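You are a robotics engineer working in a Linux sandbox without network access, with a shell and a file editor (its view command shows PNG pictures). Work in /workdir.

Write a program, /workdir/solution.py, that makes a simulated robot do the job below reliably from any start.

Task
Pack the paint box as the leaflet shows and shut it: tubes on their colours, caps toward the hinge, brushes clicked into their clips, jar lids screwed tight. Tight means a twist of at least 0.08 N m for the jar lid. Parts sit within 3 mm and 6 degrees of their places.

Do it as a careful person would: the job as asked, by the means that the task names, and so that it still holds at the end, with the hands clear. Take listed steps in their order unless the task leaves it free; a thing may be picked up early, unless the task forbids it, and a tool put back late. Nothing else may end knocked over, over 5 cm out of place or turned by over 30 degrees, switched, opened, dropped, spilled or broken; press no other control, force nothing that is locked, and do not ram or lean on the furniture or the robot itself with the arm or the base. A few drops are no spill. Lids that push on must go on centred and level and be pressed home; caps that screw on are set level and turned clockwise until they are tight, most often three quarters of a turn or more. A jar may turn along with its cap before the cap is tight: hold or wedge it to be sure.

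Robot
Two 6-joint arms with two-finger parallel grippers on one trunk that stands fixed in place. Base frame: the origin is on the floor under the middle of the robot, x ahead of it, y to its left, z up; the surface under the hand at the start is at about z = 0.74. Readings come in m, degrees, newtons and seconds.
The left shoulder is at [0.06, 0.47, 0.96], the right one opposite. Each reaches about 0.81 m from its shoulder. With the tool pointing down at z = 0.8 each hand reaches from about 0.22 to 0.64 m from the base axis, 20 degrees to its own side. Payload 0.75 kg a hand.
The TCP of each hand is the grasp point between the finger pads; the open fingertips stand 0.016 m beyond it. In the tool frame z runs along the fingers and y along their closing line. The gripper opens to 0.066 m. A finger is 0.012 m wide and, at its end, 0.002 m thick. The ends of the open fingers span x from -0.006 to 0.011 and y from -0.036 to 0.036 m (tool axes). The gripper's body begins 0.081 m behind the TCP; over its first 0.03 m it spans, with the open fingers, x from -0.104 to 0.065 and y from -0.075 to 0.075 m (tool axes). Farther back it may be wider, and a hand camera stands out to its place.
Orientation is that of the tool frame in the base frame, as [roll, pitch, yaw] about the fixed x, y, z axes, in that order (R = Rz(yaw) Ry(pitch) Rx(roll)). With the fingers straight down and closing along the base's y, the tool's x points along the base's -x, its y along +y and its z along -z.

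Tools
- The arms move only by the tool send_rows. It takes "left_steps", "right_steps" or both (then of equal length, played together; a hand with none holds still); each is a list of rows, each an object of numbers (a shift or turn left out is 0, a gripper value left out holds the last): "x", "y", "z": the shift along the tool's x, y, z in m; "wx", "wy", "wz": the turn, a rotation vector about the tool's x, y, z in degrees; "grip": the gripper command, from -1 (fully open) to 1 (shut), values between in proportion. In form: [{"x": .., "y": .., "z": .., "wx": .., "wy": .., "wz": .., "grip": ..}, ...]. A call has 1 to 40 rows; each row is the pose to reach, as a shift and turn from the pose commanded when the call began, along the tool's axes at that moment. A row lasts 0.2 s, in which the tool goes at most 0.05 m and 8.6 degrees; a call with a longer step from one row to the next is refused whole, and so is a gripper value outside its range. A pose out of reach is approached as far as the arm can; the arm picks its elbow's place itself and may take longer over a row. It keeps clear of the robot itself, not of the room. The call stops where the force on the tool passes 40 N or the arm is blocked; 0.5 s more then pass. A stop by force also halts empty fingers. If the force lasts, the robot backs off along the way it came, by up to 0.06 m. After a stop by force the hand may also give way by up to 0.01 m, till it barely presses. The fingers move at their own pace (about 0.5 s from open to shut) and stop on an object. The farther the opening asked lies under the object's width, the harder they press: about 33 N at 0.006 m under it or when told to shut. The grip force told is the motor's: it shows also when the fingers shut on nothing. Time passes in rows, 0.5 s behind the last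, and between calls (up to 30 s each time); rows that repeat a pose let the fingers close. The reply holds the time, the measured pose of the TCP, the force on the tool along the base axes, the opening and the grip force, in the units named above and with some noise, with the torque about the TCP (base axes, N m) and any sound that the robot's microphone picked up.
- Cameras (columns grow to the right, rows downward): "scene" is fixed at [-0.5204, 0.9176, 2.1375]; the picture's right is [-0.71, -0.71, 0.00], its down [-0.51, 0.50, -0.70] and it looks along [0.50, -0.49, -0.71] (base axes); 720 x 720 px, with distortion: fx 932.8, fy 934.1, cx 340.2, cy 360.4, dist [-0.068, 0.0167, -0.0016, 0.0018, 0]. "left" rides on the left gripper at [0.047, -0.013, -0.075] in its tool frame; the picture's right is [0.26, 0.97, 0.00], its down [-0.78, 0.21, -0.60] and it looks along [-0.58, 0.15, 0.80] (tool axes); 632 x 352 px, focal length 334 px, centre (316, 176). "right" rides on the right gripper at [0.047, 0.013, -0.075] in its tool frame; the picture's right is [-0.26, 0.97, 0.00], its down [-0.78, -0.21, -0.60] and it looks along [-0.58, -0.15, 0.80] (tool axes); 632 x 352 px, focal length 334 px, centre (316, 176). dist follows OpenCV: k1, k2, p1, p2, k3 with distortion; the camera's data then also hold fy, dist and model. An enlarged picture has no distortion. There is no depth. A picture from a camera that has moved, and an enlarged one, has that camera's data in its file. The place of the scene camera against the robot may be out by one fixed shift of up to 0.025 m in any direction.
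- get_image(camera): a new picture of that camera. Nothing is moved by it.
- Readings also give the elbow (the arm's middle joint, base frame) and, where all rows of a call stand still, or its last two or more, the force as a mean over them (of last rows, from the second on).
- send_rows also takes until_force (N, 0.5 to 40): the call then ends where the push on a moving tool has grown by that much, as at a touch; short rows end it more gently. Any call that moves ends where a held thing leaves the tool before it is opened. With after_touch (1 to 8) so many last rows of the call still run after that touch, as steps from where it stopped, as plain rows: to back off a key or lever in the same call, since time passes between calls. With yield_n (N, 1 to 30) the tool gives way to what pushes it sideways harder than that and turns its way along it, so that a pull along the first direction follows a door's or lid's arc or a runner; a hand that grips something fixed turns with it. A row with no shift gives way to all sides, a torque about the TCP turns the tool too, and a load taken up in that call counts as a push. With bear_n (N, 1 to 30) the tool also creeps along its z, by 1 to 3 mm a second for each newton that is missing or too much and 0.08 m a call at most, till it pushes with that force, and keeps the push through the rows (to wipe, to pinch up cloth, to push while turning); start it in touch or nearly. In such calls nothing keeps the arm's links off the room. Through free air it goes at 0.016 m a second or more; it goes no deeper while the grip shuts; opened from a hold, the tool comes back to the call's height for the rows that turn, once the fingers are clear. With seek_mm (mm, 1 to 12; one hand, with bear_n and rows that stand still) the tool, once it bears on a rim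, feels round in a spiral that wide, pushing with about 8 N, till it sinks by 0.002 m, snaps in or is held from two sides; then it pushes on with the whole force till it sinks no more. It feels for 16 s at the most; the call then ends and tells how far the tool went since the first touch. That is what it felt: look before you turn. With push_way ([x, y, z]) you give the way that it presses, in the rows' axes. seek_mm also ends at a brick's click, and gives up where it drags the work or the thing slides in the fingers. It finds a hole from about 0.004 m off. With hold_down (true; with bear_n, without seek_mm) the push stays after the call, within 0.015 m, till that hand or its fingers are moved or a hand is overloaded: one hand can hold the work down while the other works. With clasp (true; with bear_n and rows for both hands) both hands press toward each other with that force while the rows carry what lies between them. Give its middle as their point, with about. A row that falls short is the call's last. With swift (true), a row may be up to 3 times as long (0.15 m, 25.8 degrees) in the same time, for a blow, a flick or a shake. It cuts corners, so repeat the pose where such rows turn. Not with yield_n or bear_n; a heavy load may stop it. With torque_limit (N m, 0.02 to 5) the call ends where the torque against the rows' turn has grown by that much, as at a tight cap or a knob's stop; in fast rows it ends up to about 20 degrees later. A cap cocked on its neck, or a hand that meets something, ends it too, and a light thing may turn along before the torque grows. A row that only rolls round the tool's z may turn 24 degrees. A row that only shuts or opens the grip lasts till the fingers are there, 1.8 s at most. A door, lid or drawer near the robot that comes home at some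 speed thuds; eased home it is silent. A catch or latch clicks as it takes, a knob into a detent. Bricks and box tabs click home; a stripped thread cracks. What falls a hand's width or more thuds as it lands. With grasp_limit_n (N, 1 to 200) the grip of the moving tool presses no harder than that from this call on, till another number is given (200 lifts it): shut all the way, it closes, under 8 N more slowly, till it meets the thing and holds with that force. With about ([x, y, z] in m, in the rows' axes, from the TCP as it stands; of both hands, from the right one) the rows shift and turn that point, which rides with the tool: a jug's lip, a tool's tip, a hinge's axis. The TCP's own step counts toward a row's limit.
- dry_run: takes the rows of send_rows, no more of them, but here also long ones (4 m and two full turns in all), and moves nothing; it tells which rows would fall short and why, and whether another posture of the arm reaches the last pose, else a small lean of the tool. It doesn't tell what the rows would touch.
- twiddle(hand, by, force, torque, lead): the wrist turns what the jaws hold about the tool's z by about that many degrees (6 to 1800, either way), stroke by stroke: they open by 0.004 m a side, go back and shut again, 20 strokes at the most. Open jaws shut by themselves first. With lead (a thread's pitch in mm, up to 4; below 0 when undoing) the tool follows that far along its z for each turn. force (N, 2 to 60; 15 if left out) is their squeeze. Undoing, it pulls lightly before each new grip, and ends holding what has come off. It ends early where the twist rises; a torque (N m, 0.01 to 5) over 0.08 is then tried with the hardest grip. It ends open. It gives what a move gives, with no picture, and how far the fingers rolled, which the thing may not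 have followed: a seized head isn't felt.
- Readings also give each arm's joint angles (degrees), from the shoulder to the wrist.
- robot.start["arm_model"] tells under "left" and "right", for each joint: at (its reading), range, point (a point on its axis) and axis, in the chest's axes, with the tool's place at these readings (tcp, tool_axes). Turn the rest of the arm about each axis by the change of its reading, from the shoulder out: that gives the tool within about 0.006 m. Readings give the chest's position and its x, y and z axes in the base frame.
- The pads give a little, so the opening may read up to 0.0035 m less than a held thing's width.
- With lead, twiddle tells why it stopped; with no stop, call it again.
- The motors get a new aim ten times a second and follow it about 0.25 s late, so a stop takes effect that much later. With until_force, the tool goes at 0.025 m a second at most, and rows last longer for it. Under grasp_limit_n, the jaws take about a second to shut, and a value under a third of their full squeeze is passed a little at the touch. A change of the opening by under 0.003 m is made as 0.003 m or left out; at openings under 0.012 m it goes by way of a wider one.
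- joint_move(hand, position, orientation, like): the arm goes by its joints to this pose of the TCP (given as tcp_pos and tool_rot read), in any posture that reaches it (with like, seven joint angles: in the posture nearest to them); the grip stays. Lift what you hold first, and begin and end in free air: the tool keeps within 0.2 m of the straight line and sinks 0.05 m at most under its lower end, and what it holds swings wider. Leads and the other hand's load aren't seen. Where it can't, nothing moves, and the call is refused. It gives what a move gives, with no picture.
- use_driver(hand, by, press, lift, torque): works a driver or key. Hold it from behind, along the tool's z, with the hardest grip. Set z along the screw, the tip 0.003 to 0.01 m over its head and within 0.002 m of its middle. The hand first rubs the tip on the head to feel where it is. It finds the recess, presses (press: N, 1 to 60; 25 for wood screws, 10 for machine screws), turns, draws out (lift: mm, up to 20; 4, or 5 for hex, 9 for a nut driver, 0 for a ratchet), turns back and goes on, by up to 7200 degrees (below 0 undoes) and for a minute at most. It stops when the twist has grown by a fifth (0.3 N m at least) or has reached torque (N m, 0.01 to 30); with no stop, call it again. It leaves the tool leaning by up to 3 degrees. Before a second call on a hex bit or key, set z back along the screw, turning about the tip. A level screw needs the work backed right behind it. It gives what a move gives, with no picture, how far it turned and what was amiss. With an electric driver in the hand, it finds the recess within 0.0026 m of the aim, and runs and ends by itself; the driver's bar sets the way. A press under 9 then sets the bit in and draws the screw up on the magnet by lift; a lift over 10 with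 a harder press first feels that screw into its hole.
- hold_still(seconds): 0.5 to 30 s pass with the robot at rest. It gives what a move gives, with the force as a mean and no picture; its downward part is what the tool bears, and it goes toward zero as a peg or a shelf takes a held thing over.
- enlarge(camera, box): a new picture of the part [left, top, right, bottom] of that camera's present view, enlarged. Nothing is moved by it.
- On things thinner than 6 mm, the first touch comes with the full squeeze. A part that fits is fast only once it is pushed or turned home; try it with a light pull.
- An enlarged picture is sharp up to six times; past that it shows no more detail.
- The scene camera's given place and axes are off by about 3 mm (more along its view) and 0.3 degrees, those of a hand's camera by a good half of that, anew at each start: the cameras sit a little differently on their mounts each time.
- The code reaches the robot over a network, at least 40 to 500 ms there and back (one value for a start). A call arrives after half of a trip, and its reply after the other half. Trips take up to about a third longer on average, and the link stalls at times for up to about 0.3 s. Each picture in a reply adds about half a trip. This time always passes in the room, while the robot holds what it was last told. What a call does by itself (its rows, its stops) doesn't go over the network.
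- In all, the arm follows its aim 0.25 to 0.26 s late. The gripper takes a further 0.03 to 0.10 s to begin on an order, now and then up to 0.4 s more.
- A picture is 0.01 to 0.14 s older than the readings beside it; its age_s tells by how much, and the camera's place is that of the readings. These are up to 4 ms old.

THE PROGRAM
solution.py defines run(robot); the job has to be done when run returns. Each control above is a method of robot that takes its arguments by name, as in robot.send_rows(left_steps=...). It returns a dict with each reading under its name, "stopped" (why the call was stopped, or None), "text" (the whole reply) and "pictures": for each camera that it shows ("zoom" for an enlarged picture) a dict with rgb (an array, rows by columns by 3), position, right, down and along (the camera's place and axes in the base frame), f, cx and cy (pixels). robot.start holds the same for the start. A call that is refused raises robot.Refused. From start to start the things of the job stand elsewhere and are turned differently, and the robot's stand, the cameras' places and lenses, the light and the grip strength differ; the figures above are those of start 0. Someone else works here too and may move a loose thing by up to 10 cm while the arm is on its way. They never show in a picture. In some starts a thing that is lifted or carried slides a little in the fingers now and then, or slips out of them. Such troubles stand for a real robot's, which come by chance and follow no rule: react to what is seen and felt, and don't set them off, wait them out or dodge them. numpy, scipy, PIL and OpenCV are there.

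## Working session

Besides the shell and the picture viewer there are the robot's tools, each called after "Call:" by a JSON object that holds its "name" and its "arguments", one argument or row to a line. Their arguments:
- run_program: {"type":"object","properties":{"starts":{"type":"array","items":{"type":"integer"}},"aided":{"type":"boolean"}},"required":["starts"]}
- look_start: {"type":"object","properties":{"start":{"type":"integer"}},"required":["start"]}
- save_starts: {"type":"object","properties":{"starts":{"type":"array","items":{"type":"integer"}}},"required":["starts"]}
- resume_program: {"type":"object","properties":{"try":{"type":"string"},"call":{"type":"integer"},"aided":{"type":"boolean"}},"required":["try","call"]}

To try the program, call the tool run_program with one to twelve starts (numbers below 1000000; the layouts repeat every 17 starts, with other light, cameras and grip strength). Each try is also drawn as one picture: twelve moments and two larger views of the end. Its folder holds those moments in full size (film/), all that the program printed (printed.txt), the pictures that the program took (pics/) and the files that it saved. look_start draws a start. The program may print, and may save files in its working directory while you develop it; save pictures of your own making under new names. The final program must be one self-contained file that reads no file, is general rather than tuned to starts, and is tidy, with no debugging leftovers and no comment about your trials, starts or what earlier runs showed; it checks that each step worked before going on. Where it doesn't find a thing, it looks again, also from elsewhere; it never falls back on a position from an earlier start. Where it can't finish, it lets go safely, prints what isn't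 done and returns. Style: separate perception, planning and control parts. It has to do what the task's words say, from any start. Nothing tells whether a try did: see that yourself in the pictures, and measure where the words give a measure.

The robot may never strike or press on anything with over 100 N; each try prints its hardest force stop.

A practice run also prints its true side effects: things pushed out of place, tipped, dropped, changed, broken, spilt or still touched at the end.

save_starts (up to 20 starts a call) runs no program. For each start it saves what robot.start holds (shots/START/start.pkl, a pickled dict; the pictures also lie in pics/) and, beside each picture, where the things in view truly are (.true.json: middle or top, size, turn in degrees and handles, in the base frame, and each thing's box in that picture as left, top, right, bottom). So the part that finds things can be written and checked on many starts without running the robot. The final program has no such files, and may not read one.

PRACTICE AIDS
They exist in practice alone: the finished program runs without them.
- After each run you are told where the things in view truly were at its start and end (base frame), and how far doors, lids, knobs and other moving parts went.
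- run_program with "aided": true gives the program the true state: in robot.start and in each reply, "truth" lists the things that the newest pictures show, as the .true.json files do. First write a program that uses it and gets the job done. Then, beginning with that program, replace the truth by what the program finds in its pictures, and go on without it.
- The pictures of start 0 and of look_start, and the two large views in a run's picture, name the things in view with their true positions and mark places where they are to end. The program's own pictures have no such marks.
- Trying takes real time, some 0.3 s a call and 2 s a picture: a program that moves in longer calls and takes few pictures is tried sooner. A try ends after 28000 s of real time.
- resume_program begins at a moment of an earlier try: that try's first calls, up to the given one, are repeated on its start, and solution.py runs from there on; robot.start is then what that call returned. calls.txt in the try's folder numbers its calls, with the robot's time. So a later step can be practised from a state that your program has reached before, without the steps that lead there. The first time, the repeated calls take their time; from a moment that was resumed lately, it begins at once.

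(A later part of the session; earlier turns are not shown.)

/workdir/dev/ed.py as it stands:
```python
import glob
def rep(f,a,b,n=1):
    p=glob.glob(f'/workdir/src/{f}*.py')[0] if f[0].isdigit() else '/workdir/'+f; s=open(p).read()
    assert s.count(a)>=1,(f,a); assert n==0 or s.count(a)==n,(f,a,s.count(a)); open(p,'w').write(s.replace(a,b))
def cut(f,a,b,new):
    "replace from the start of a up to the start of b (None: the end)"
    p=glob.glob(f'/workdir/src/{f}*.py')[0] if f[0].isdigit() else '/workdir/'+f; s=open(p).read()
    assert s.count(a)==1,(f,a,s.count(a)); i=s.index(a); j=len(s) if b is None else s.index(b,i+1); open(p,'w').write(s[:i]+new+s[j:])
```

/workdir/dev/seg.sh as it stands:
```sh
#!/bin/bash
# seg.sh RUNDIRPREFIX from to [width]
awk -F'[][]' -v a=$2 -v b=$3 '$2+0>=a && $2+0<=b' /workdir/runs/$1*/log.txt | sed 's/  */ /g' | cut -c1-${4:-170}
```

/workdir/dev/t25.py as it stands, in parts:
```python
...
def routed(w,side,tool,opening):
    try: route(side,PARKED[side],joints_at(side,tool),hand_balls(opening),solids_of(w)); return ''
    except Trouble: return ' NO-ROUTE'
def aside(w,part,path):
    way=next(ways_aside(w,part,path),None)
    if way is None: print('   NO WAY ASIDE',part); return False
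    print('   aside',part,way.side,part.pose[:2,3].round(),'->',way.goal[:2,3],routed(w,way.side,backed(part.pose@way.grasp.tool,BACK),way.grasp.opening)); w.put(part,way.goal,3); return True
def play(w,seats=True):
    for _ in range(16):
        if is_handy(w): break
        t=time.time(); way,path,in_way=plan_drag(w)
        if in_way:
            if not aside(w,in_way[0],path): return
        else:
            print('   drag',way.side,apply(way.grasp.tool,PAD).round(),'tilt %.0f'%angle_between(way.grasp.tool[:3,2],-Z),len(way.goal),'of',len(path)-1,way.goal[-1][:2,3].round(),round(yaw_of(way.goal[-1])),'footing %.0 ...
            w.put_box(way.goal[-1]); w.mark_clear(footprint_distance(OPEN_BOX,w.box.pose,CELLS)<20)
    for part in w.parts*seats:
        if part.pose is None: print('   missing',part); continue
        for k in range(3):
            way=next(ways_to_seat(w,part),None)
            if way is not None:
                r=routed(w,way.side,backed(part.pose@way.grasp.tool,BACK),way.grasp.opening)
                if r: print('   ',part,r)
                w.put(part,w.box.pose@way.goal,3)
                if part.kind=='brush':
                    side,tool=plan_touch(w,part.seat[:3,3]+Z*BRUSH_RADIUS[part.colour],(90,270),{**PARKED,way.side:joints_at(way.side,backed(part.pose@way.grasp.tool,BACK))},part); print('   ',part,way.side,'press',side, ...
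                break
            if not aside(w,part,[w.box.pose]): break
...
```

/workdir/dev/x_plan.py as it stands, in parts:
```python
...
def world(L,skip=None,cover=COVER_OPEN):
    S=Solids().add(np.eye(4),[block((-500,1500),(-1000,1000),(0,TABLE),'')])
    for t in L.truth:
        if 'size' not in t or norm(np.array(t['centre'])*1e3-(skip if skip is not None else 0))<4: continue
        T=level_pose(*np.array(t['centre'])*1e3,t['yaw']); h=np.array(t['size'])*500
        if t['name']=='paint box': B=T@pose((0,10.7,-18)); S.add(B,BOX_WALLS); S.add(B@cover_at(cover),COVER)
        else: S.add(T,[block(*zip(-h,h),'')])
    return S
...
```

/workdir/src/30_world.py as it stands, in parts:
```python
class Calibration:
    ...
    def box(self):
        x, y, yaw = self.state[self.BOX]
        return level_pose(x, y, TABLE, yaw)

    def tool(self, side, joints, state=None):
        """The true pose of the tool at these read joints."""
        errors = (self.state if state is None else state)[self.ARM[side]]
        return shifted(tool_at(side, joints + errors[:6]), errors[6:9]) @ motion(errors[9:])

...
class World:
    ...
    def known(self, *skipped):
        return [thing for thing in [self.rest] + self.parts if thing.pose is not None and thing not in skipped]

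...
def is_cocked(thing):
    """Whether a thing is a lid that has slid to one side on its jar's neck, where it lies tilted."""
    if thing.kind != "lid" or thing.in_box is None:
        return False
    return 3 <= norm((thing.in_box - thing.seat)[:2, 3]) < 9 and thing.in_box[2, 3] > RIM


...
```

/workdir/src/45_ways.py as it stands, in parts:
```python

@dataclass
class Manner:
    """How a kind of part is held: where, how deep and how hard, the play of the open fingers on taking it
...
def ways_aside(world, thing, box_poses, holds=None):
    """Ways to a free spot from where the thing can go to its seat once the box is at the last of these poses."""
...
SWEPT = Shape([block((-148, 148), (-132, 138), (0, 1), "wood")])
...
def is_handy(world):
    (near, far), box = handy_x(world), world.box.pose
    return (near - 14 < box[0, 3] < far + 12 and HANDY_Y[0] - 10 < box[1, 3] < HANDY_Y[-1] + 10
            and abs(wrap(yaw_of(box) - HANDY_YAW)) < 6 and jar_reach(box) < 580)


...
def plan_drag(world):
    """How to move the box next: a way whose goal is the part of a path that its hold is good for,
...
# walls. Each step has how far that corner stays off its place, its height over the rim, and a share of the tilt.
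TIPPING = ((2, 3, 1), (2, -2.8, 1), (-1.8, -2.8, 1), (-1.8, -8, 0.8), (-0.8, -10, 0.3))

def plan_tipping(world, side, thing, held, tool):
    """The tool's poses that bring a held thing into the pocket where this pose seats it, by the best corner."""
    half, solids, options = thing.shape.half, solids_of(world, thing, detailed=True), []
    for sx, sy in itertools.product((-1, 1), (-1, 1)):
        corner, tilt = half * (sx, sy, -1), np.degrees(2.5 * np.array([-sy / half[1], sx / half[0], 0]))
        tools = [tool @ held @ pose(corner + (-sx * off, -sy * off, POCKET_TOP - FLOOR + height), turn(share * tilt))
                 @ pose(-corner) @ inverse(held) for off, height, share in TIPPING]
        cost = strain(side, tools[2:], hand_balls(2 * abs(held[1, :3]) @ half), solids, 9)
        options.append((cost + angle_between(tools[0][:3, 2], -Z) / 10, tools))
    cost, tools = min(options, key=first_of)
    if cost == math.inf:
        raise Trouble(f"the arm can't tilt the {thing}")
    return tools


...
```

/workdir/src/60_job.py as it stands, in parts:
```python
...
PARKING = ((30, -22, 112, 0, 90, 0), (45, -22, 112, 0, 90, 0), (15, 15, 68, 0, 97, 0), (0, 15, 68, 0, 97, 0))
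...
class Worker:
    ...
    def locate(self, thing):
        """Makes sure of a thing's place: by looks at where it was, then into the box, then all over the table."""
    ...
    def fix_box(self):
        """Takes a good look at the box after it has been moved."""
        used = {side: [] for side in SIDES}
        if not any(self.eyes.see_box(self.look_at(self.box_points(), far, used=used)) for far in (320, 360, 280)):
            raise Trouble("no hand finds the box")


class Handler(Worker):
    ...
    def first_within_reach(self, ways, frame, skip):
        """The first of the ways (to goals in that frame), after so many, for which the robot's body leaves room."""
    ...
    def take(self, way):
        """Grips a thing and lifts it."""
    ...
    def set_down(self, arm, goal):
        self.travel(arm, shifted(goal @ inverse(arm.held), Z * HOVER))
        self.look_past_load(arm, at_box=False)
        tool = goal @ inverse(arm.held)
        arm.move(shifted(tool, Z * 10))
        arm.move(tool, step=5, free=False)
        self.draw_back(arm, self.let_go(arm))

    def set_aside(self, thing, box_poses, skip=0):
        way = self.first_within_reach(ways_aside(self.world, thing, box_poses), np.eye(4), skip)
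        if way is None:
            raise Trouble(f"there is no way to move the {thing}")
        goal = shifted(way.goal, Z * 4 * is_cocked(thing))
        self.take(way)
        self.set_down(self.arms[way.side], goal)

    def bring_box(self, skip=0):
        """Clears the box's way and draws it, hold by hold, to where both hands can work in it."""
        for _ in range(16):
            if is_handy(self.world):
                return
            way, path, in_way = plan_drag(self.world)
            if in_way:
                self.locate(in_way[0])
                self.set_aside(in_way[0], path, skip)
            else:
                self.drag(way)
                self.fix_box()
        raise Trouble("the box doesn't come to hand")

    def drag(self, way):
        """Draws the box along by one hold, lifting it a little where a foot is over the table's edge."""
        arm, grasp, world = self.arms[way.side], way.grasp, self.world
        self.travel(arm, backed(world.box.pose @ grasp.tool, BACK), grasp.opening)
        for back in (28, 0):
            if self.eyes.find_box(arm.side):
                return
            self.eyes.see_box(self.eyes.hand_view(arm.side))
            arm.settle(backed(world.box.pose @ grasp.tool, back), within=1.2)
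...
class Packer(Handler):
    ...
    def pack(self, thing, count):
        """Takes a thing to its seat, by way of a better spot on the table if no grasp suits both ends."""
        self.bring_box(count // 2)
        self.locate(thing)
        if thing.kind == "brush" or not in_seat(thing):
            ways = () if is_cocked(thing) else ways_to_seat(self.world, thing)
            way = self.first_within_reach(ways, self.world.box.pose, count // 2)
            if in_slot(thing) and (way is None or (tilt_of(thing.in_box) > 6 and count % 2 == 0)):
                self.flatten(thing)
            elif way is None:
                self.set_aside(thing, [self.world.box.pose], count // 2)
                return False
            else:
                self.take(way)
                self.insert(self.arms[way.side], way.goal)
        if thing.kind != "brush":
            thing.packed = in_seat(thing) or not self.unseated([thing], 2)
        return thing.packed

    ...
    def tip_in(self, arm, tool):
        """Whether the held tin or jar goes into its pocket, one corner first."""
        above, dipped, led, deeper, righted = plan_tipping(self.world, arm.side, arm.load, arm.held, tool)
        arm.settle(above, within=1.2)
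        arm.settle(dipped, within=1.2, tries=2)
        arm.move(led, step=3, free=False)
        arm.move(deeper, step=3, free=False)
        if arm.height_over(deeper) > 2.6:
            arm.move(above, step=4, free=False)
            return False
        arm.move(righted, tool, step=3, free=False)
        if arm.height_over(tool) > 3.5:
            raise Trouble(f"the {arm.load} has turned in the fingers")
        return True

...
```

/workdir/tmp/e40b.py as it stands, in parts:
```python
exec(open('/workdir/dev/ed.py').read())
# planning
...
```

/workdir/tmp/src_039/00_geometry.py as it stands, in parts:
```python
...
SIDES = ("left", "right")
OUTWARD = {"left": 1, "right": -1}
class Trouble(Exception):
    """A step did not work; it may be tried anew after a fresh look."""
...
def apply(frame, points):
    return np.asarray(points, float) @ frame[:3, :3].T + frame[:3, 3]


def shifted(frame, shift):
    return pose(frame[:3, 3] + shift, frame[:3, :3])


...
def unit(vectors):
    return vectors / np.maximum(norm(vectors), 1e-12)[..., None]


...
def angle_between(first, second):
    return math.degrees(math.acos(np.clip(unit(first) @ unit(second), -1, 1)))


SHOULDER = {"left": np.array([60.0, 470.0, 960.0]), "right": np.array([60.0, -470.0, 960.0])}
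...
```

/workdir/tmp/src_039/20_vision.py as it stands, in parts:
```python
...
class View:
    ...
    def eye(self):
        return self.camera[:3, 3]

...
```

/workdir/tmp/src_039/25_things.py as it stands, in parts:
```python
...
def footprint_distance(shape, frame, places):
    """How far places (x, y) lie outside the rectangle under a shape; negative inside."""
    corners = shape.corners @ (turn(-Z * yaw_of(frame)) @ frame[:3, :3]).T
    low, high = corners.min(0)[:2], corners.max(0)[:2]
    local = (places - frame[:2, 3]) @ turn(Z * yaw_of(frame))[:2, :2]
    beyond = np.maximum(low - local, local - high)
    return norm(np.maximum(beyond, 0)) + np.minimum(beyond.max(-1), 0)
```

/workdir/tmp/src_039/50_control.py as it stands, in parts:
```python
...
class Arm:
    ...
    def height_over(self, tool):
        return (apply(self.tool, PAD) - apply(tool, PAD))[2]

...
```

View /workdir/tmp/a.png

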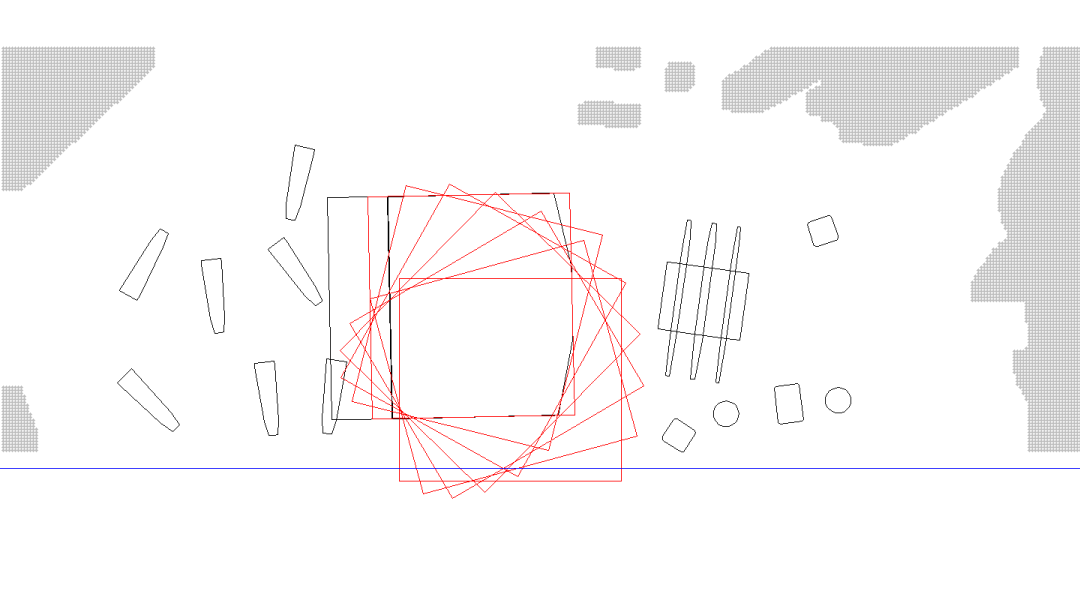

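```bash
cd /workdir && for s in 10 14 16 15 2 6 8; do echo "== $s"; grep -a "take tin\|take jar\|tip_in\|settled\|height\|lowered" runs/040_start$s/log.txt | sed 's/  */ /g; s/^\[[0-9]*\] //' | awk '/^take/{t=$2" "$3" "; for(i=1;i<=NF;i++) if($i=="tilt") t=t $(i+1)} /tip_in/{on=1;l=t;next} on&&/settled/{sub(/settled /,""); sub(/\] .*/,"]"); l=l" "$0} on&&/height/{sub(/height /,""); l=l" H"$0} on&&/lowered/{print l,$2,($2=="False"?$3" "$4" "$5" "$6:""); on=0}'; done
```

```text
== 10
tin right 8 [-0.3 -0.1 -0.9] [-0.5 -0.9 -0.2] H[1.4 0.8 3.2] False [-0.9 -2.6 18.7] 
tin right 8 [ 0.3 -0.5 -0.1] [-0.1 -0.6 -1.5] H[1.4 1.7 1.9] H[-0.3 0. 0.2] True 
jar right 0 [-0.4 0.9 -0.1] [-0.6 -0.4 -0. ] H[0.9 3. 7.4] False [ 0.7 -1.1 19.
jar right 0 [-1.2 -1.5 -0.9] [0.3 0.7 0.3] H[-2.2 2.3 1.3] H[-0.1 0.1 0.2] True 
jar right 0 [0.6 0.7 0.3] [-0. -0.5 -0.3] H[1.5 1.8 1.4] H[-0.2 -0.3 0.5] True 
== 14
jar right 25 [0.2 0.1 0.1] [-0.8 -0.6 -1.1] H[ 1.8 -1.9 0.1] H[0.1 0.7 0.2] True 
jar right 8 [-0.2 0.4 -0.7] [-0.7 -0.2 0.3] H[0.3 1.8 7.3] False [-2. -1.2 18.1] 
jar right 8 [0.8 0.7 2. ] [-0.3 0.3 -0.3] H[-1.7 3.3 0.7] H[-0.2 0.9 0.1] True 
tin right 0 [ 0.1 -0.6 -0.5] [1.2 1.5 1.1] H[1.7 2.1 3.7] False [-0.9 -2.4 17.6] 
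tin right 0 [-0.6 -0. -0.1] [ 0.2 -0.5 -1.4] H[1.4 2.8 7.7] False [-0. -2.1 18.3] 
tin right 0 [-0.4 -0.5 -0.3] [ 0. -0.7 -0.2] H[1.8 2. 4.5] False [-1.1 -1.9 18.1] 
tin right 0 [-0.5 -0.3 -0.7] [ 0.1 -0.1 -0.4] H[1.7 2.7 4.1] False [-1.3 -2.3 17.8] 
tin right 0 [-0. 0.4 -1.1] [-0.5 -0.4 -0.5] H[1.8 1.2 2.8] False [-0.6 -2.1 17.5] 
tin right 0 [-0.3 -0.5 -0.4] [-0.8 -0.5 -1.2] H[2.7 1.6 2.8] False [-0.8 -1.6 18.7] 
tin right 0 [ 0.1 0.1 -0.5] [2. 1.9 2.1] H[0.7 1.8 2.9] False [-0.9 -2.5 18. ]
tin right 0 [ 0.2 0.8 -0.2] [-0.1 0.1 -0.9] H[1.6 1.6 2.9] False [-0.9 -2.2 18. ]
tin right 0 [-0.8 0.1 0.5] [-0.6 -0.1 -0.9] H[1.6 2.5 4.2] False [-0.6 -1.7 17.8] 
tin right 0 [-0.6 -0.1 0. ] [ 0.5 -0.1 -0.3] H[2. 0.2 1.4] H[ 0.8 -1.6 0.4] True 
== 16
tin right 8 [ 0.2 -0.1 -0.9] [ 0.2 -1.2 -0.5] H[1.3 1.8 2.6] False [-0.7 -1.2 18.2] 
tin right 8 [-0.4 -1. 0.5] [-0.1 0.1 0.9] H[1.1 2. 7.5] False [-1.5 -1.4 18.4] 
tin right 8 [0.9 0.5 1.3] [-0.5 -1.1 -1.8] H[1.9 2. 3.2] False [ 0.4 -3. 19.4]
tin right 8 [0.2 0.2 0.6] [-0.8 -0.5 -0.6] H[1.8 2.6 3.2] False [ 0.8 -3. 19.
tin right 8 [0.3 0.8 0.2] [ 0.5 0.6 -0.6] H[2.3 1.1 1.2] H[ 0.3 -0.3 -0.2] True 
jar right 0 [ 0.4 -0.9 0.2] [ 0.6 0.2 -0.4] H[-2.1 2. -0.3] H[-0.5 -0. 0. ] True 
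jar right 16 [0.3 0.6 0.8] [-0.2 -0. -1.7] H[ 2.2 -1.6 -0.6] H[0.8 0.4 0.5] True 
== 15
tin right 8 [ 0.4 -0.1 0.6] [-0.2 -0.8 -0.6] H[1.8 2.2 2.5] H[0.4 0.7 0.2] True 
jar right 0 [-0.4 0.3 -0.3] [ 0.3 -0. -0.7] H[1.7 1.7 2.7] False [-0.9 -0.7 19.7] 
jar right 0 [-0.5 0.1 0.2] [-0.5 -0.8 -0.7] H[2. 1.7 1.2] H[0.2 0.4 0.6] True 
jar right 25 [-0.2 -0.4 0.7] [0.9 1.6 0.9] H[ 1.8 -2.4 0.5] H[-0.5 -0.5 -0. ] True 
== 2
tin right 8 [-0.2 -0.8 -1. ] [-1.1 0.9 -1.9] H[1.1 1. 2.3] H[ 0.2 -0.6 0.7] True 
jar right 0 [ 0.2 -0.2 -1. ] [ 0.1 -0.2 -0.5] H[-2.7 1.4 -0.6] H[-0.2 -0.6 -0.5] True 
jar right 0 [0.4 0.1 1. ] [-0.6 0.2 0.8] H[-2.1 2.8 1.3] H[ 0.1 0.5 -0.4] True 
== 6
tin right 8 [-1.2 -0.1 0.1] [1.6 1.8 0.3] H[1.6 2.4 3.7] False [-0.9 -1.1 17.9] 
tin right 8 [-0.3 -0.2 -0.5] [0.2 0.5 0.3] H[2. 1.4 1.7] H[-0.1 0.2 0.6] True 
jar right 25 [ 0.6 -0.3 -0.7] [ 0.3 0.1 -0.9] H[-1.7 1.7 1. ] H[-0.2 0.5 -0.5] True 
jar right 0 [-0. -0. 0.4] [-0.1 0.4 0. ] H[-2.1 2. -0.3] H[0.1 0. 0.2] True 
== 8
tin right 25 [ 0. 1.1 -0.4] [-0.2 -0.7 -0.7] H[ 2.6 -1.8 2.1] H[0.5 0.1 0.4] True 
jar right 0 [ 0.6 -0.2 1. ] [ 0.4 -1. 0.4] H[1.5 1.4 2.8] False [-0.6 0.8 18.8] 
jar right 0 [1. 0.8 0.6] [-0.4 -0. 0. ] H[ 2.1 -2.2 0.4] H[ 0.1 -0.1 0.2] True 
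jar right 0 [-0.7 0.2 0.1] [ 1.6 1.1 -0.3] H[-2. 2.2 3.4] False [ 2.1 0.7 21.7]
jar right 0 [0.4 0.7 0.4] [-0.1 -0.7 -0.9] H[-2.4 1.3 0.9] H[ 0. -1. 0.6] True 
```

```bash
cd /workdir && cat > tmp/e41.py <<'EOF'
exec(open('/workdir/dev/ed.py').read())
rep('45','TIPPING = ((2, 3, 1), (2, -2.8, 1), (-1.8, -2.8, 1), (-1.8, -8, 0.8), (-0.8, -10, 0.3))','TIPPING = ((1.8, 3, 1), (1.8, -2.4, 1), (-1.8, -4.2, 1), (-1.5, -8.5, 0.8), (-0.8, -10, 0.3))')
rep('45','''by the best corner."""''','''by the best corner.
    One toward the shoulder is the worst: that joint would have to turn back against its friction."""''')
rep('45','''        options.append((cost + angle_between(tools[0][:3, 2], -Z) / 10, tools))''','''        inward = unit((tool @ held)[:2, :2] @ (sx, sy)) @ unit((SHOULDER[side] - tool[:3, 3])[:2])
        options.append((cost + angle_between(tools[0][:3, 2], -Z) / 10 + 16 * max(inward, 0) ** 2, tools))''')
rep('60','arm.height_over(deeper) > 2.6','arm.height_over(deeper) > 3.3')
cut('60','    def set_aside(self','    def drag(self','''    def set_aside(self, thing, box_poses, skip=0):
        """Moves a thing to a free spot, and tells whether there was a way to do so."""
        way = self.first_within_reach(ways_aside(self.world, thing, box_poses), np.eye(4), skip)
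        if way is not None:
            goal = shifted(way.goal, Z * 4 * is_cocked(thing))
            self.take(way)
            self.set_down(self.arms[way.side], goal)
        return way is not None

    def bring_box(self, skip=0):
        """Clears the box's way and draws it, hold by hold, to where both hands can work in it.
        A loose part that no hand can take is pushed along by the box."""
        for _ in range(18):
            if is_handy(self.world):
                return
            way, path, in_way = plan_drag(self.world)
            for part in in_way:
                self.locate(part)
                if self.set_aside(part, path, skip):
                    break
            else:
                self.drag(way)
                self.fix_box()
                for part in self.world.known(self.world.rest):
                    if part.in_box is None and distance_from_box(part, way.goal) < 12:
                        part.doubt = 30
        raise Trouble("the box doesn't come to hand")

''')
rep('60','''                self.set_aside(thing, [self.world.box.pose], count // 2)
                return False''','''                if not self.set_aside(thing, [self.world.box.pose], count // 2):
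                    raise Trouble(f"there is no way to move the {thing}")
                return False''')
rep('45','''@dataclass
class BoxPath''','''def distance_from_box(part, box_poses):
    corners = apply(part.pose, part.shape.corners)[:, :2]
    return min(footprint_distance(SWEPT, frame, corners).min() for frame in box_poses)


@dataclass
class BoxPath''')
rep('dev/t25.py','PARKED[side]','np.array(PARKING[0],float)*(OUTWARD[side],1,1,1,1,1)'); rep('dev/t25.py','{**PARKED,','{**{s:np.array(PARKING[0],float)*(OUTWARD[s],1,1,1,1,1) for s in SIDES},')
rep('dev/t25.py','''        if in_way:
            if not aside(w,in_way[0],path): return
        else:''','''        if not any(aside(w,p,path) for p in in_way):''')
EOF
python3 tmp/e41.py; python3 dev/t25.py 040_start9:102 2>&1 | tail -20; for x in "14 95 110" "16 98 112" "6 155 170" "8 172 188"; do set -- $x; echo "== $1"; dev/seg.sh 040_start$1 $2 $3 150 | grep -av "boxfit left\|boxfit right\|follow_box\|recover"; done
```

```text
040_start9:102 [493.  89.] 1 edge 276.0
   NO WAY ASIDE yellow tube
   drag left [-26. -16.  10.] tilt 0 6 of 6 [391.  40.] -90 footing 26 3s 
    red brush right press left 0 
    blue brush right press left 0 
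    black brush right press left 0 
== 14
[95] boxfit None 0.98 370 [ 2.9 1.2 0.3 -0.1 0.1 0.2] err [ 0.5 -1.1 0.3 -0.4]
[95] box moved [523.2 87.5]
[98] boxfit None 0.97 372 [-4. 3.6 0.5 -0.1 0.2 4.6] err [ 0.7 -1. 0.5 0.5]
[98] box moved [521.1 101.7]
[101] boxfit None 0.92 397 [-1. 16.9 0.5 -0.1 0. 7. ] err [ 0.3 -0.2 0.5 0.6]
[101] box moved [530. 115.1]
[104] boxfit None 0.90 448 [-4.7 17.5 0.2 -0.2 -0.2 7.8] err [ 0.4 -0.3 0.2 -0.2]
[104] box moved [536.6 121.1]
[105] ! send_rows ['stopped in row 7 (left hand): the arm was blocked; the commanded pose is now the measured one']
[105] PRINT Trying anew: stopped in row 7 (left hand): the arm was blocked; the commanded pose is now the measured one.
[106] grip 53.0 -> 52.6
[110] boxfit None 0.36 401 [ 8.8 7.2 0.1 -0.3 -0.1 -6.2] err [8. 1.8 0.1 3.5]
[110] boxfit None 0.89 390 [14.9 2.1 0.3 -0.2 -0.1 1.9] err [ 0.4 -0.6 0.3 -0.4]
[110] box moved [540.2 120.7]
[110] ===== pack tin 1 t=298 real=383
[110] drag left [-26. -16. 10.5] 5 [370. 80.] -90
== 16
[98] grip 0.0 -> 35.7
[101] boxfit None 0.82 280 [ 3.2 3.9 0.6 -0.4 -0.1 -8.9] err [-1.1 -0.4 0.6 0.8]
[101] box moved [401.9 -32.1]
[104] boxfit None 0.26 377 [-2.3 12.5 -0. 0.1 -0.1 -5.5] err [10.2 -6.7 -0. 7.8]
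[104] boxfit None 0.82 260 [-5. -2.5 1.9 -0.4 0.1 -1.4] err [-3.1 -1.2 1.9 -0.1]
[104] box moved [393. -22.7]
[107] boxfit None 0.34 378 [ 8. 6.7 -0. -0.2 0.5 -5. ] err [-6.6 -6.2 -0. 4.3]
[107] boxfit None 0.76 350 [-3.6 -1.5 0.9 -0.4 0. -1.6] err [-4.2 -1.1 0.9 -0.4]
[107] box moved [393. -11.4]
[108] ! send_rows ['stopped in row 7 (right hand): the arm was blocked; the commanded pose is now the measured one']
[108] PRINT Trying anew: stopped in row 7 (right hand): the arm was blocked; the commanded pose is now the measured one.
[110] grip 54.5 -> 54.2
== 6
[155] boxfit None 0.79 502 [ 6.2 0.3 2. -0.6 0.6 -4.9] err [-2. 2. 2. 0.2]
[155] box moved [454.9 24.5]
[158] boxfit None 0.37 556 [ 8. 8.9 -0.2 0.3 0.2 -4.8] err [ 3.5 -8. -0.2 6.1]
[158] boxfit None 0.80 532 [ 0.7 0.8 1.6 -0.6 0.6 1.3] err [-2.7 2. 1.6 0.3]
[158] box moved [445.9 22.3]
[161] boxfit None 0.39 545 [ 9.8 4.3 0.2 -0.3 0.4 -7. ] err [ 2.3 -4.4 0.2 3. ]
[161] boxfit None 0.84 525 [ 0.3 -0.2 1.3 -0.5 0.8 1.7] err [-2.4 1.3 1.3 -0.3]
[161] box moved [442.1 15.9]
[164] boxfit None 0.30 627 [ 5.8 8.6 0.1 -0.6 0.1 -3.2] err [ 8.3 -8.3 0.1 6.3]
[164] boxfit None 0.91 505 [ 3.4 3. 1.3 -0.6 0.8 2.8] err [-1.9 0.8 1.3 0.3]
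[164] box moved [444. 12.3]
[165] ! send_rows ['stopped in row 7 (left hand): the arm was blocked; the commanded pose is now the measured one']
[165] PRINT Trying anew: stopped in row 7 (left hand): the arm was blocked; the commanded pose is now the measured one.
[166] grip 59.1 -> 58.8
[169] grip 66.0 -> 66.0
== 8
[174] boxfit None 0.97 403 [ 0.8 0.9 1.4 -0.3 -0.4 -0.5] err [ 1.3 9.6 1.4 -0.2]
[174] box moved [527.2 71.6]
[177] boxfit None 0.97 395 [-0.2 0.4 1.3 -0.3 -0.4 0.2] err [ 1.6 8.9 1.3 -0.3]
[177] box moved [540.3 61.9]
[180] boxfit None 0.23 400 [-7.2 -3.8 0.1 -0.4 0.1 5.1] err [-8.6 0.7 0.1 -6.1]
[180] boxfit None 0.89 444 [-1.8 -2. 1.1 -0.3 -0.4 -1. ] err [ 1.9 9.4 1.1 -0.2]
[180] box moved [543.4 67.1]
[183] boxfit None 0.23 671 [ 4.9 12.5 -0. 0.2 0.1 0.2] err [ 3.1 -4.6 -0. -13.5]
[183] boxfit None 0.91 427 [-7.9 -3.4 0.9 -0.3 -0.4 -2.7] err [ 2. 8.7 0.9 -0.4]
[183] box moved [554.7 76. ]
[184] ! send_rows ['stopped in row 8 (left hand): the arm was blocked; the commanded pose is now the measured one']
[184] PRINT Trying anew: stopped in row 8 (left hand): the arm was blocked; the commanded pose is now the measured one.
[185] grip 58.3 -> 58.1
```

```bash
cd /workdir && dev/seg.sh 040_start14 140 170 170 | grep -av "boxfit\|recover"; python3 dev/show.py 040_start14:151:10:70 040_start14:153:10:70 040_start14:160:10:70
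```

```text
[140] follow_box True err [1.1 0.3 0. 0.1]
[141] box moved [375.1 85.4]
[143] follow_box True err [ 0.3 0.5 0. -0.2]
[146] grip 51.0 -> 50.7
[148] box moved [373.6 83.9]
[148] dragged [373.6 83.9] -89
[150] take tin right [ 429.6 -319.5 758.9] tilt 0 [ 22. 27. 110. 0. 43. -158.]
[153] NO tin sup 0.45 n 141 col 0.77 sh 0.89 [ 430.5 -318.9 759. ] err [ 0.5 -1.9 -0. 0.4]
[153] NO tin sup 0.45 n 141 col 0.77 sh 0.89 [ 430.5 -318.9 759. ] err [ 0.5 -1.9 -0. 0.4]
[153] PRINT Trying anew: the tin is not where it was.
[156] ===== pack tin 2 t=370 real=499
[158] ok tin sup 0.93 n 106 col 0.81 sh 1.00 [ 430.5 -318.2 758.6] err [ 0.5 -1.2 -0.4 -0.6]
[158] take tin right [ 430.5 -318.2 758.6] tilt 0 [ 22. 27. 109. -0. 43. -157.]
[160] NO tin sup 0.52 n 151 col 0.80 sh 0.94 [ 430.6 -318. 759. ] err [ 0.6 -1. -0. 0.5]
[160] NO tin sup 0.52 n 151 col 0.80 sh 0.94 [ 430.6 -318. 759. ] err [ 0.6 -1. -0. 0.5]
[160] PRINT Trying anew: the tin is not where it was.
[163] ===== pack tin 3 t=382 real=512
[165] ok tin sup 0.94 n 107 col 0.80 sh 1.00 [ 430.2 -318.1 758.5] err [ 0.2 -1.1 -0.5 0.2]
[165] take tin right [ 430.2 -318.1 758.5] tilt 0 [ 22. 27. 109. -0. 43. -158.]
[167] NO tin sup 0.57 n 148 col 0.80 sh 0.93 [ 430.6 -318. 759. ] err [ 0.6 -1. -0. 0.5]
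[167] NO tin sup 0.57 n 148 col 0.80 sh 0.93 [ 430.6 -318. 759. ] err [ 0.6 -1. -0. 0.5]
[167] PRINT Trying anew: the tin is not where it was.
[170] ===== pack jar 0 t=394 real=524
[170] take jar right [ 656.3 -221.7 758. ] tilt 25 [ 19. 58. 55. 16. 45. 144.]Traceback (most recent call last):
  File "/workdir/dev/show.py", line 18, in <module>
    run,n,k,*r=a.split(':'); R=Rs.get(run) or Rs.setdefault(run,Run(run+'*')); sn,w,e,v=R.view(R.index(int(n)))
                                                                                               ~~~~~~~^^^^^^^^
  File "<string>", line 18, in index
IndexError: list index out of range
```

```bash
cd /workdir && ls src dev && wc -l src/*.py
```

```text
dev:
base.py
big.py
dbg.py
e1.py
e2.py
e3.py
e4.py
e5.py
e6.py
ed.py
fingerfit.py
fitbox.py
kfit.py
lagfit.py
lay.py
lib0.py
meas.py
mk.sh
mont.py
p1.py
p2.py
p3.py
p4.py
pics.py
plot.py
plotlay.py
r0.py
r1.py
r2.py
r3.py
r40.py
replay.py
res.py
seg.sh
show.py
sum.py
t1.py
t10.py
t11.py
t12.py
t13.py
t14.py
t15.py
t16.py
t17.py
t18.py
t19.py
t2.py
t20.py
t21.py
t22.py
t23.py
t24.py
t25.py
t26.py
t3.py
t30.py
t31.py
t32.py
t4.py
t5.py
t6.py
t7.py
t8.py
t9.py
t_search.py
util.py
x1.py
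x2.py
x3.py
x4.py
x5.py
x_arm.py
x_plan.py

src:
00_geometry.py
10_shapes.py
20_vision.py
25_things.py
30_world.py
40_plan.py
45_ways.py
50_control.py
60_job.py
   181 src/00_geometry.py
   199 src/10_shapes.py
   282 src/20_vision.py
   143 src/25_things.py
   543 src/30_world.py
   134 src/40_plan.py
   453 src/45_ways.py
   245 src/50_control.py
   599 src/60_job.py
  2779 total
```

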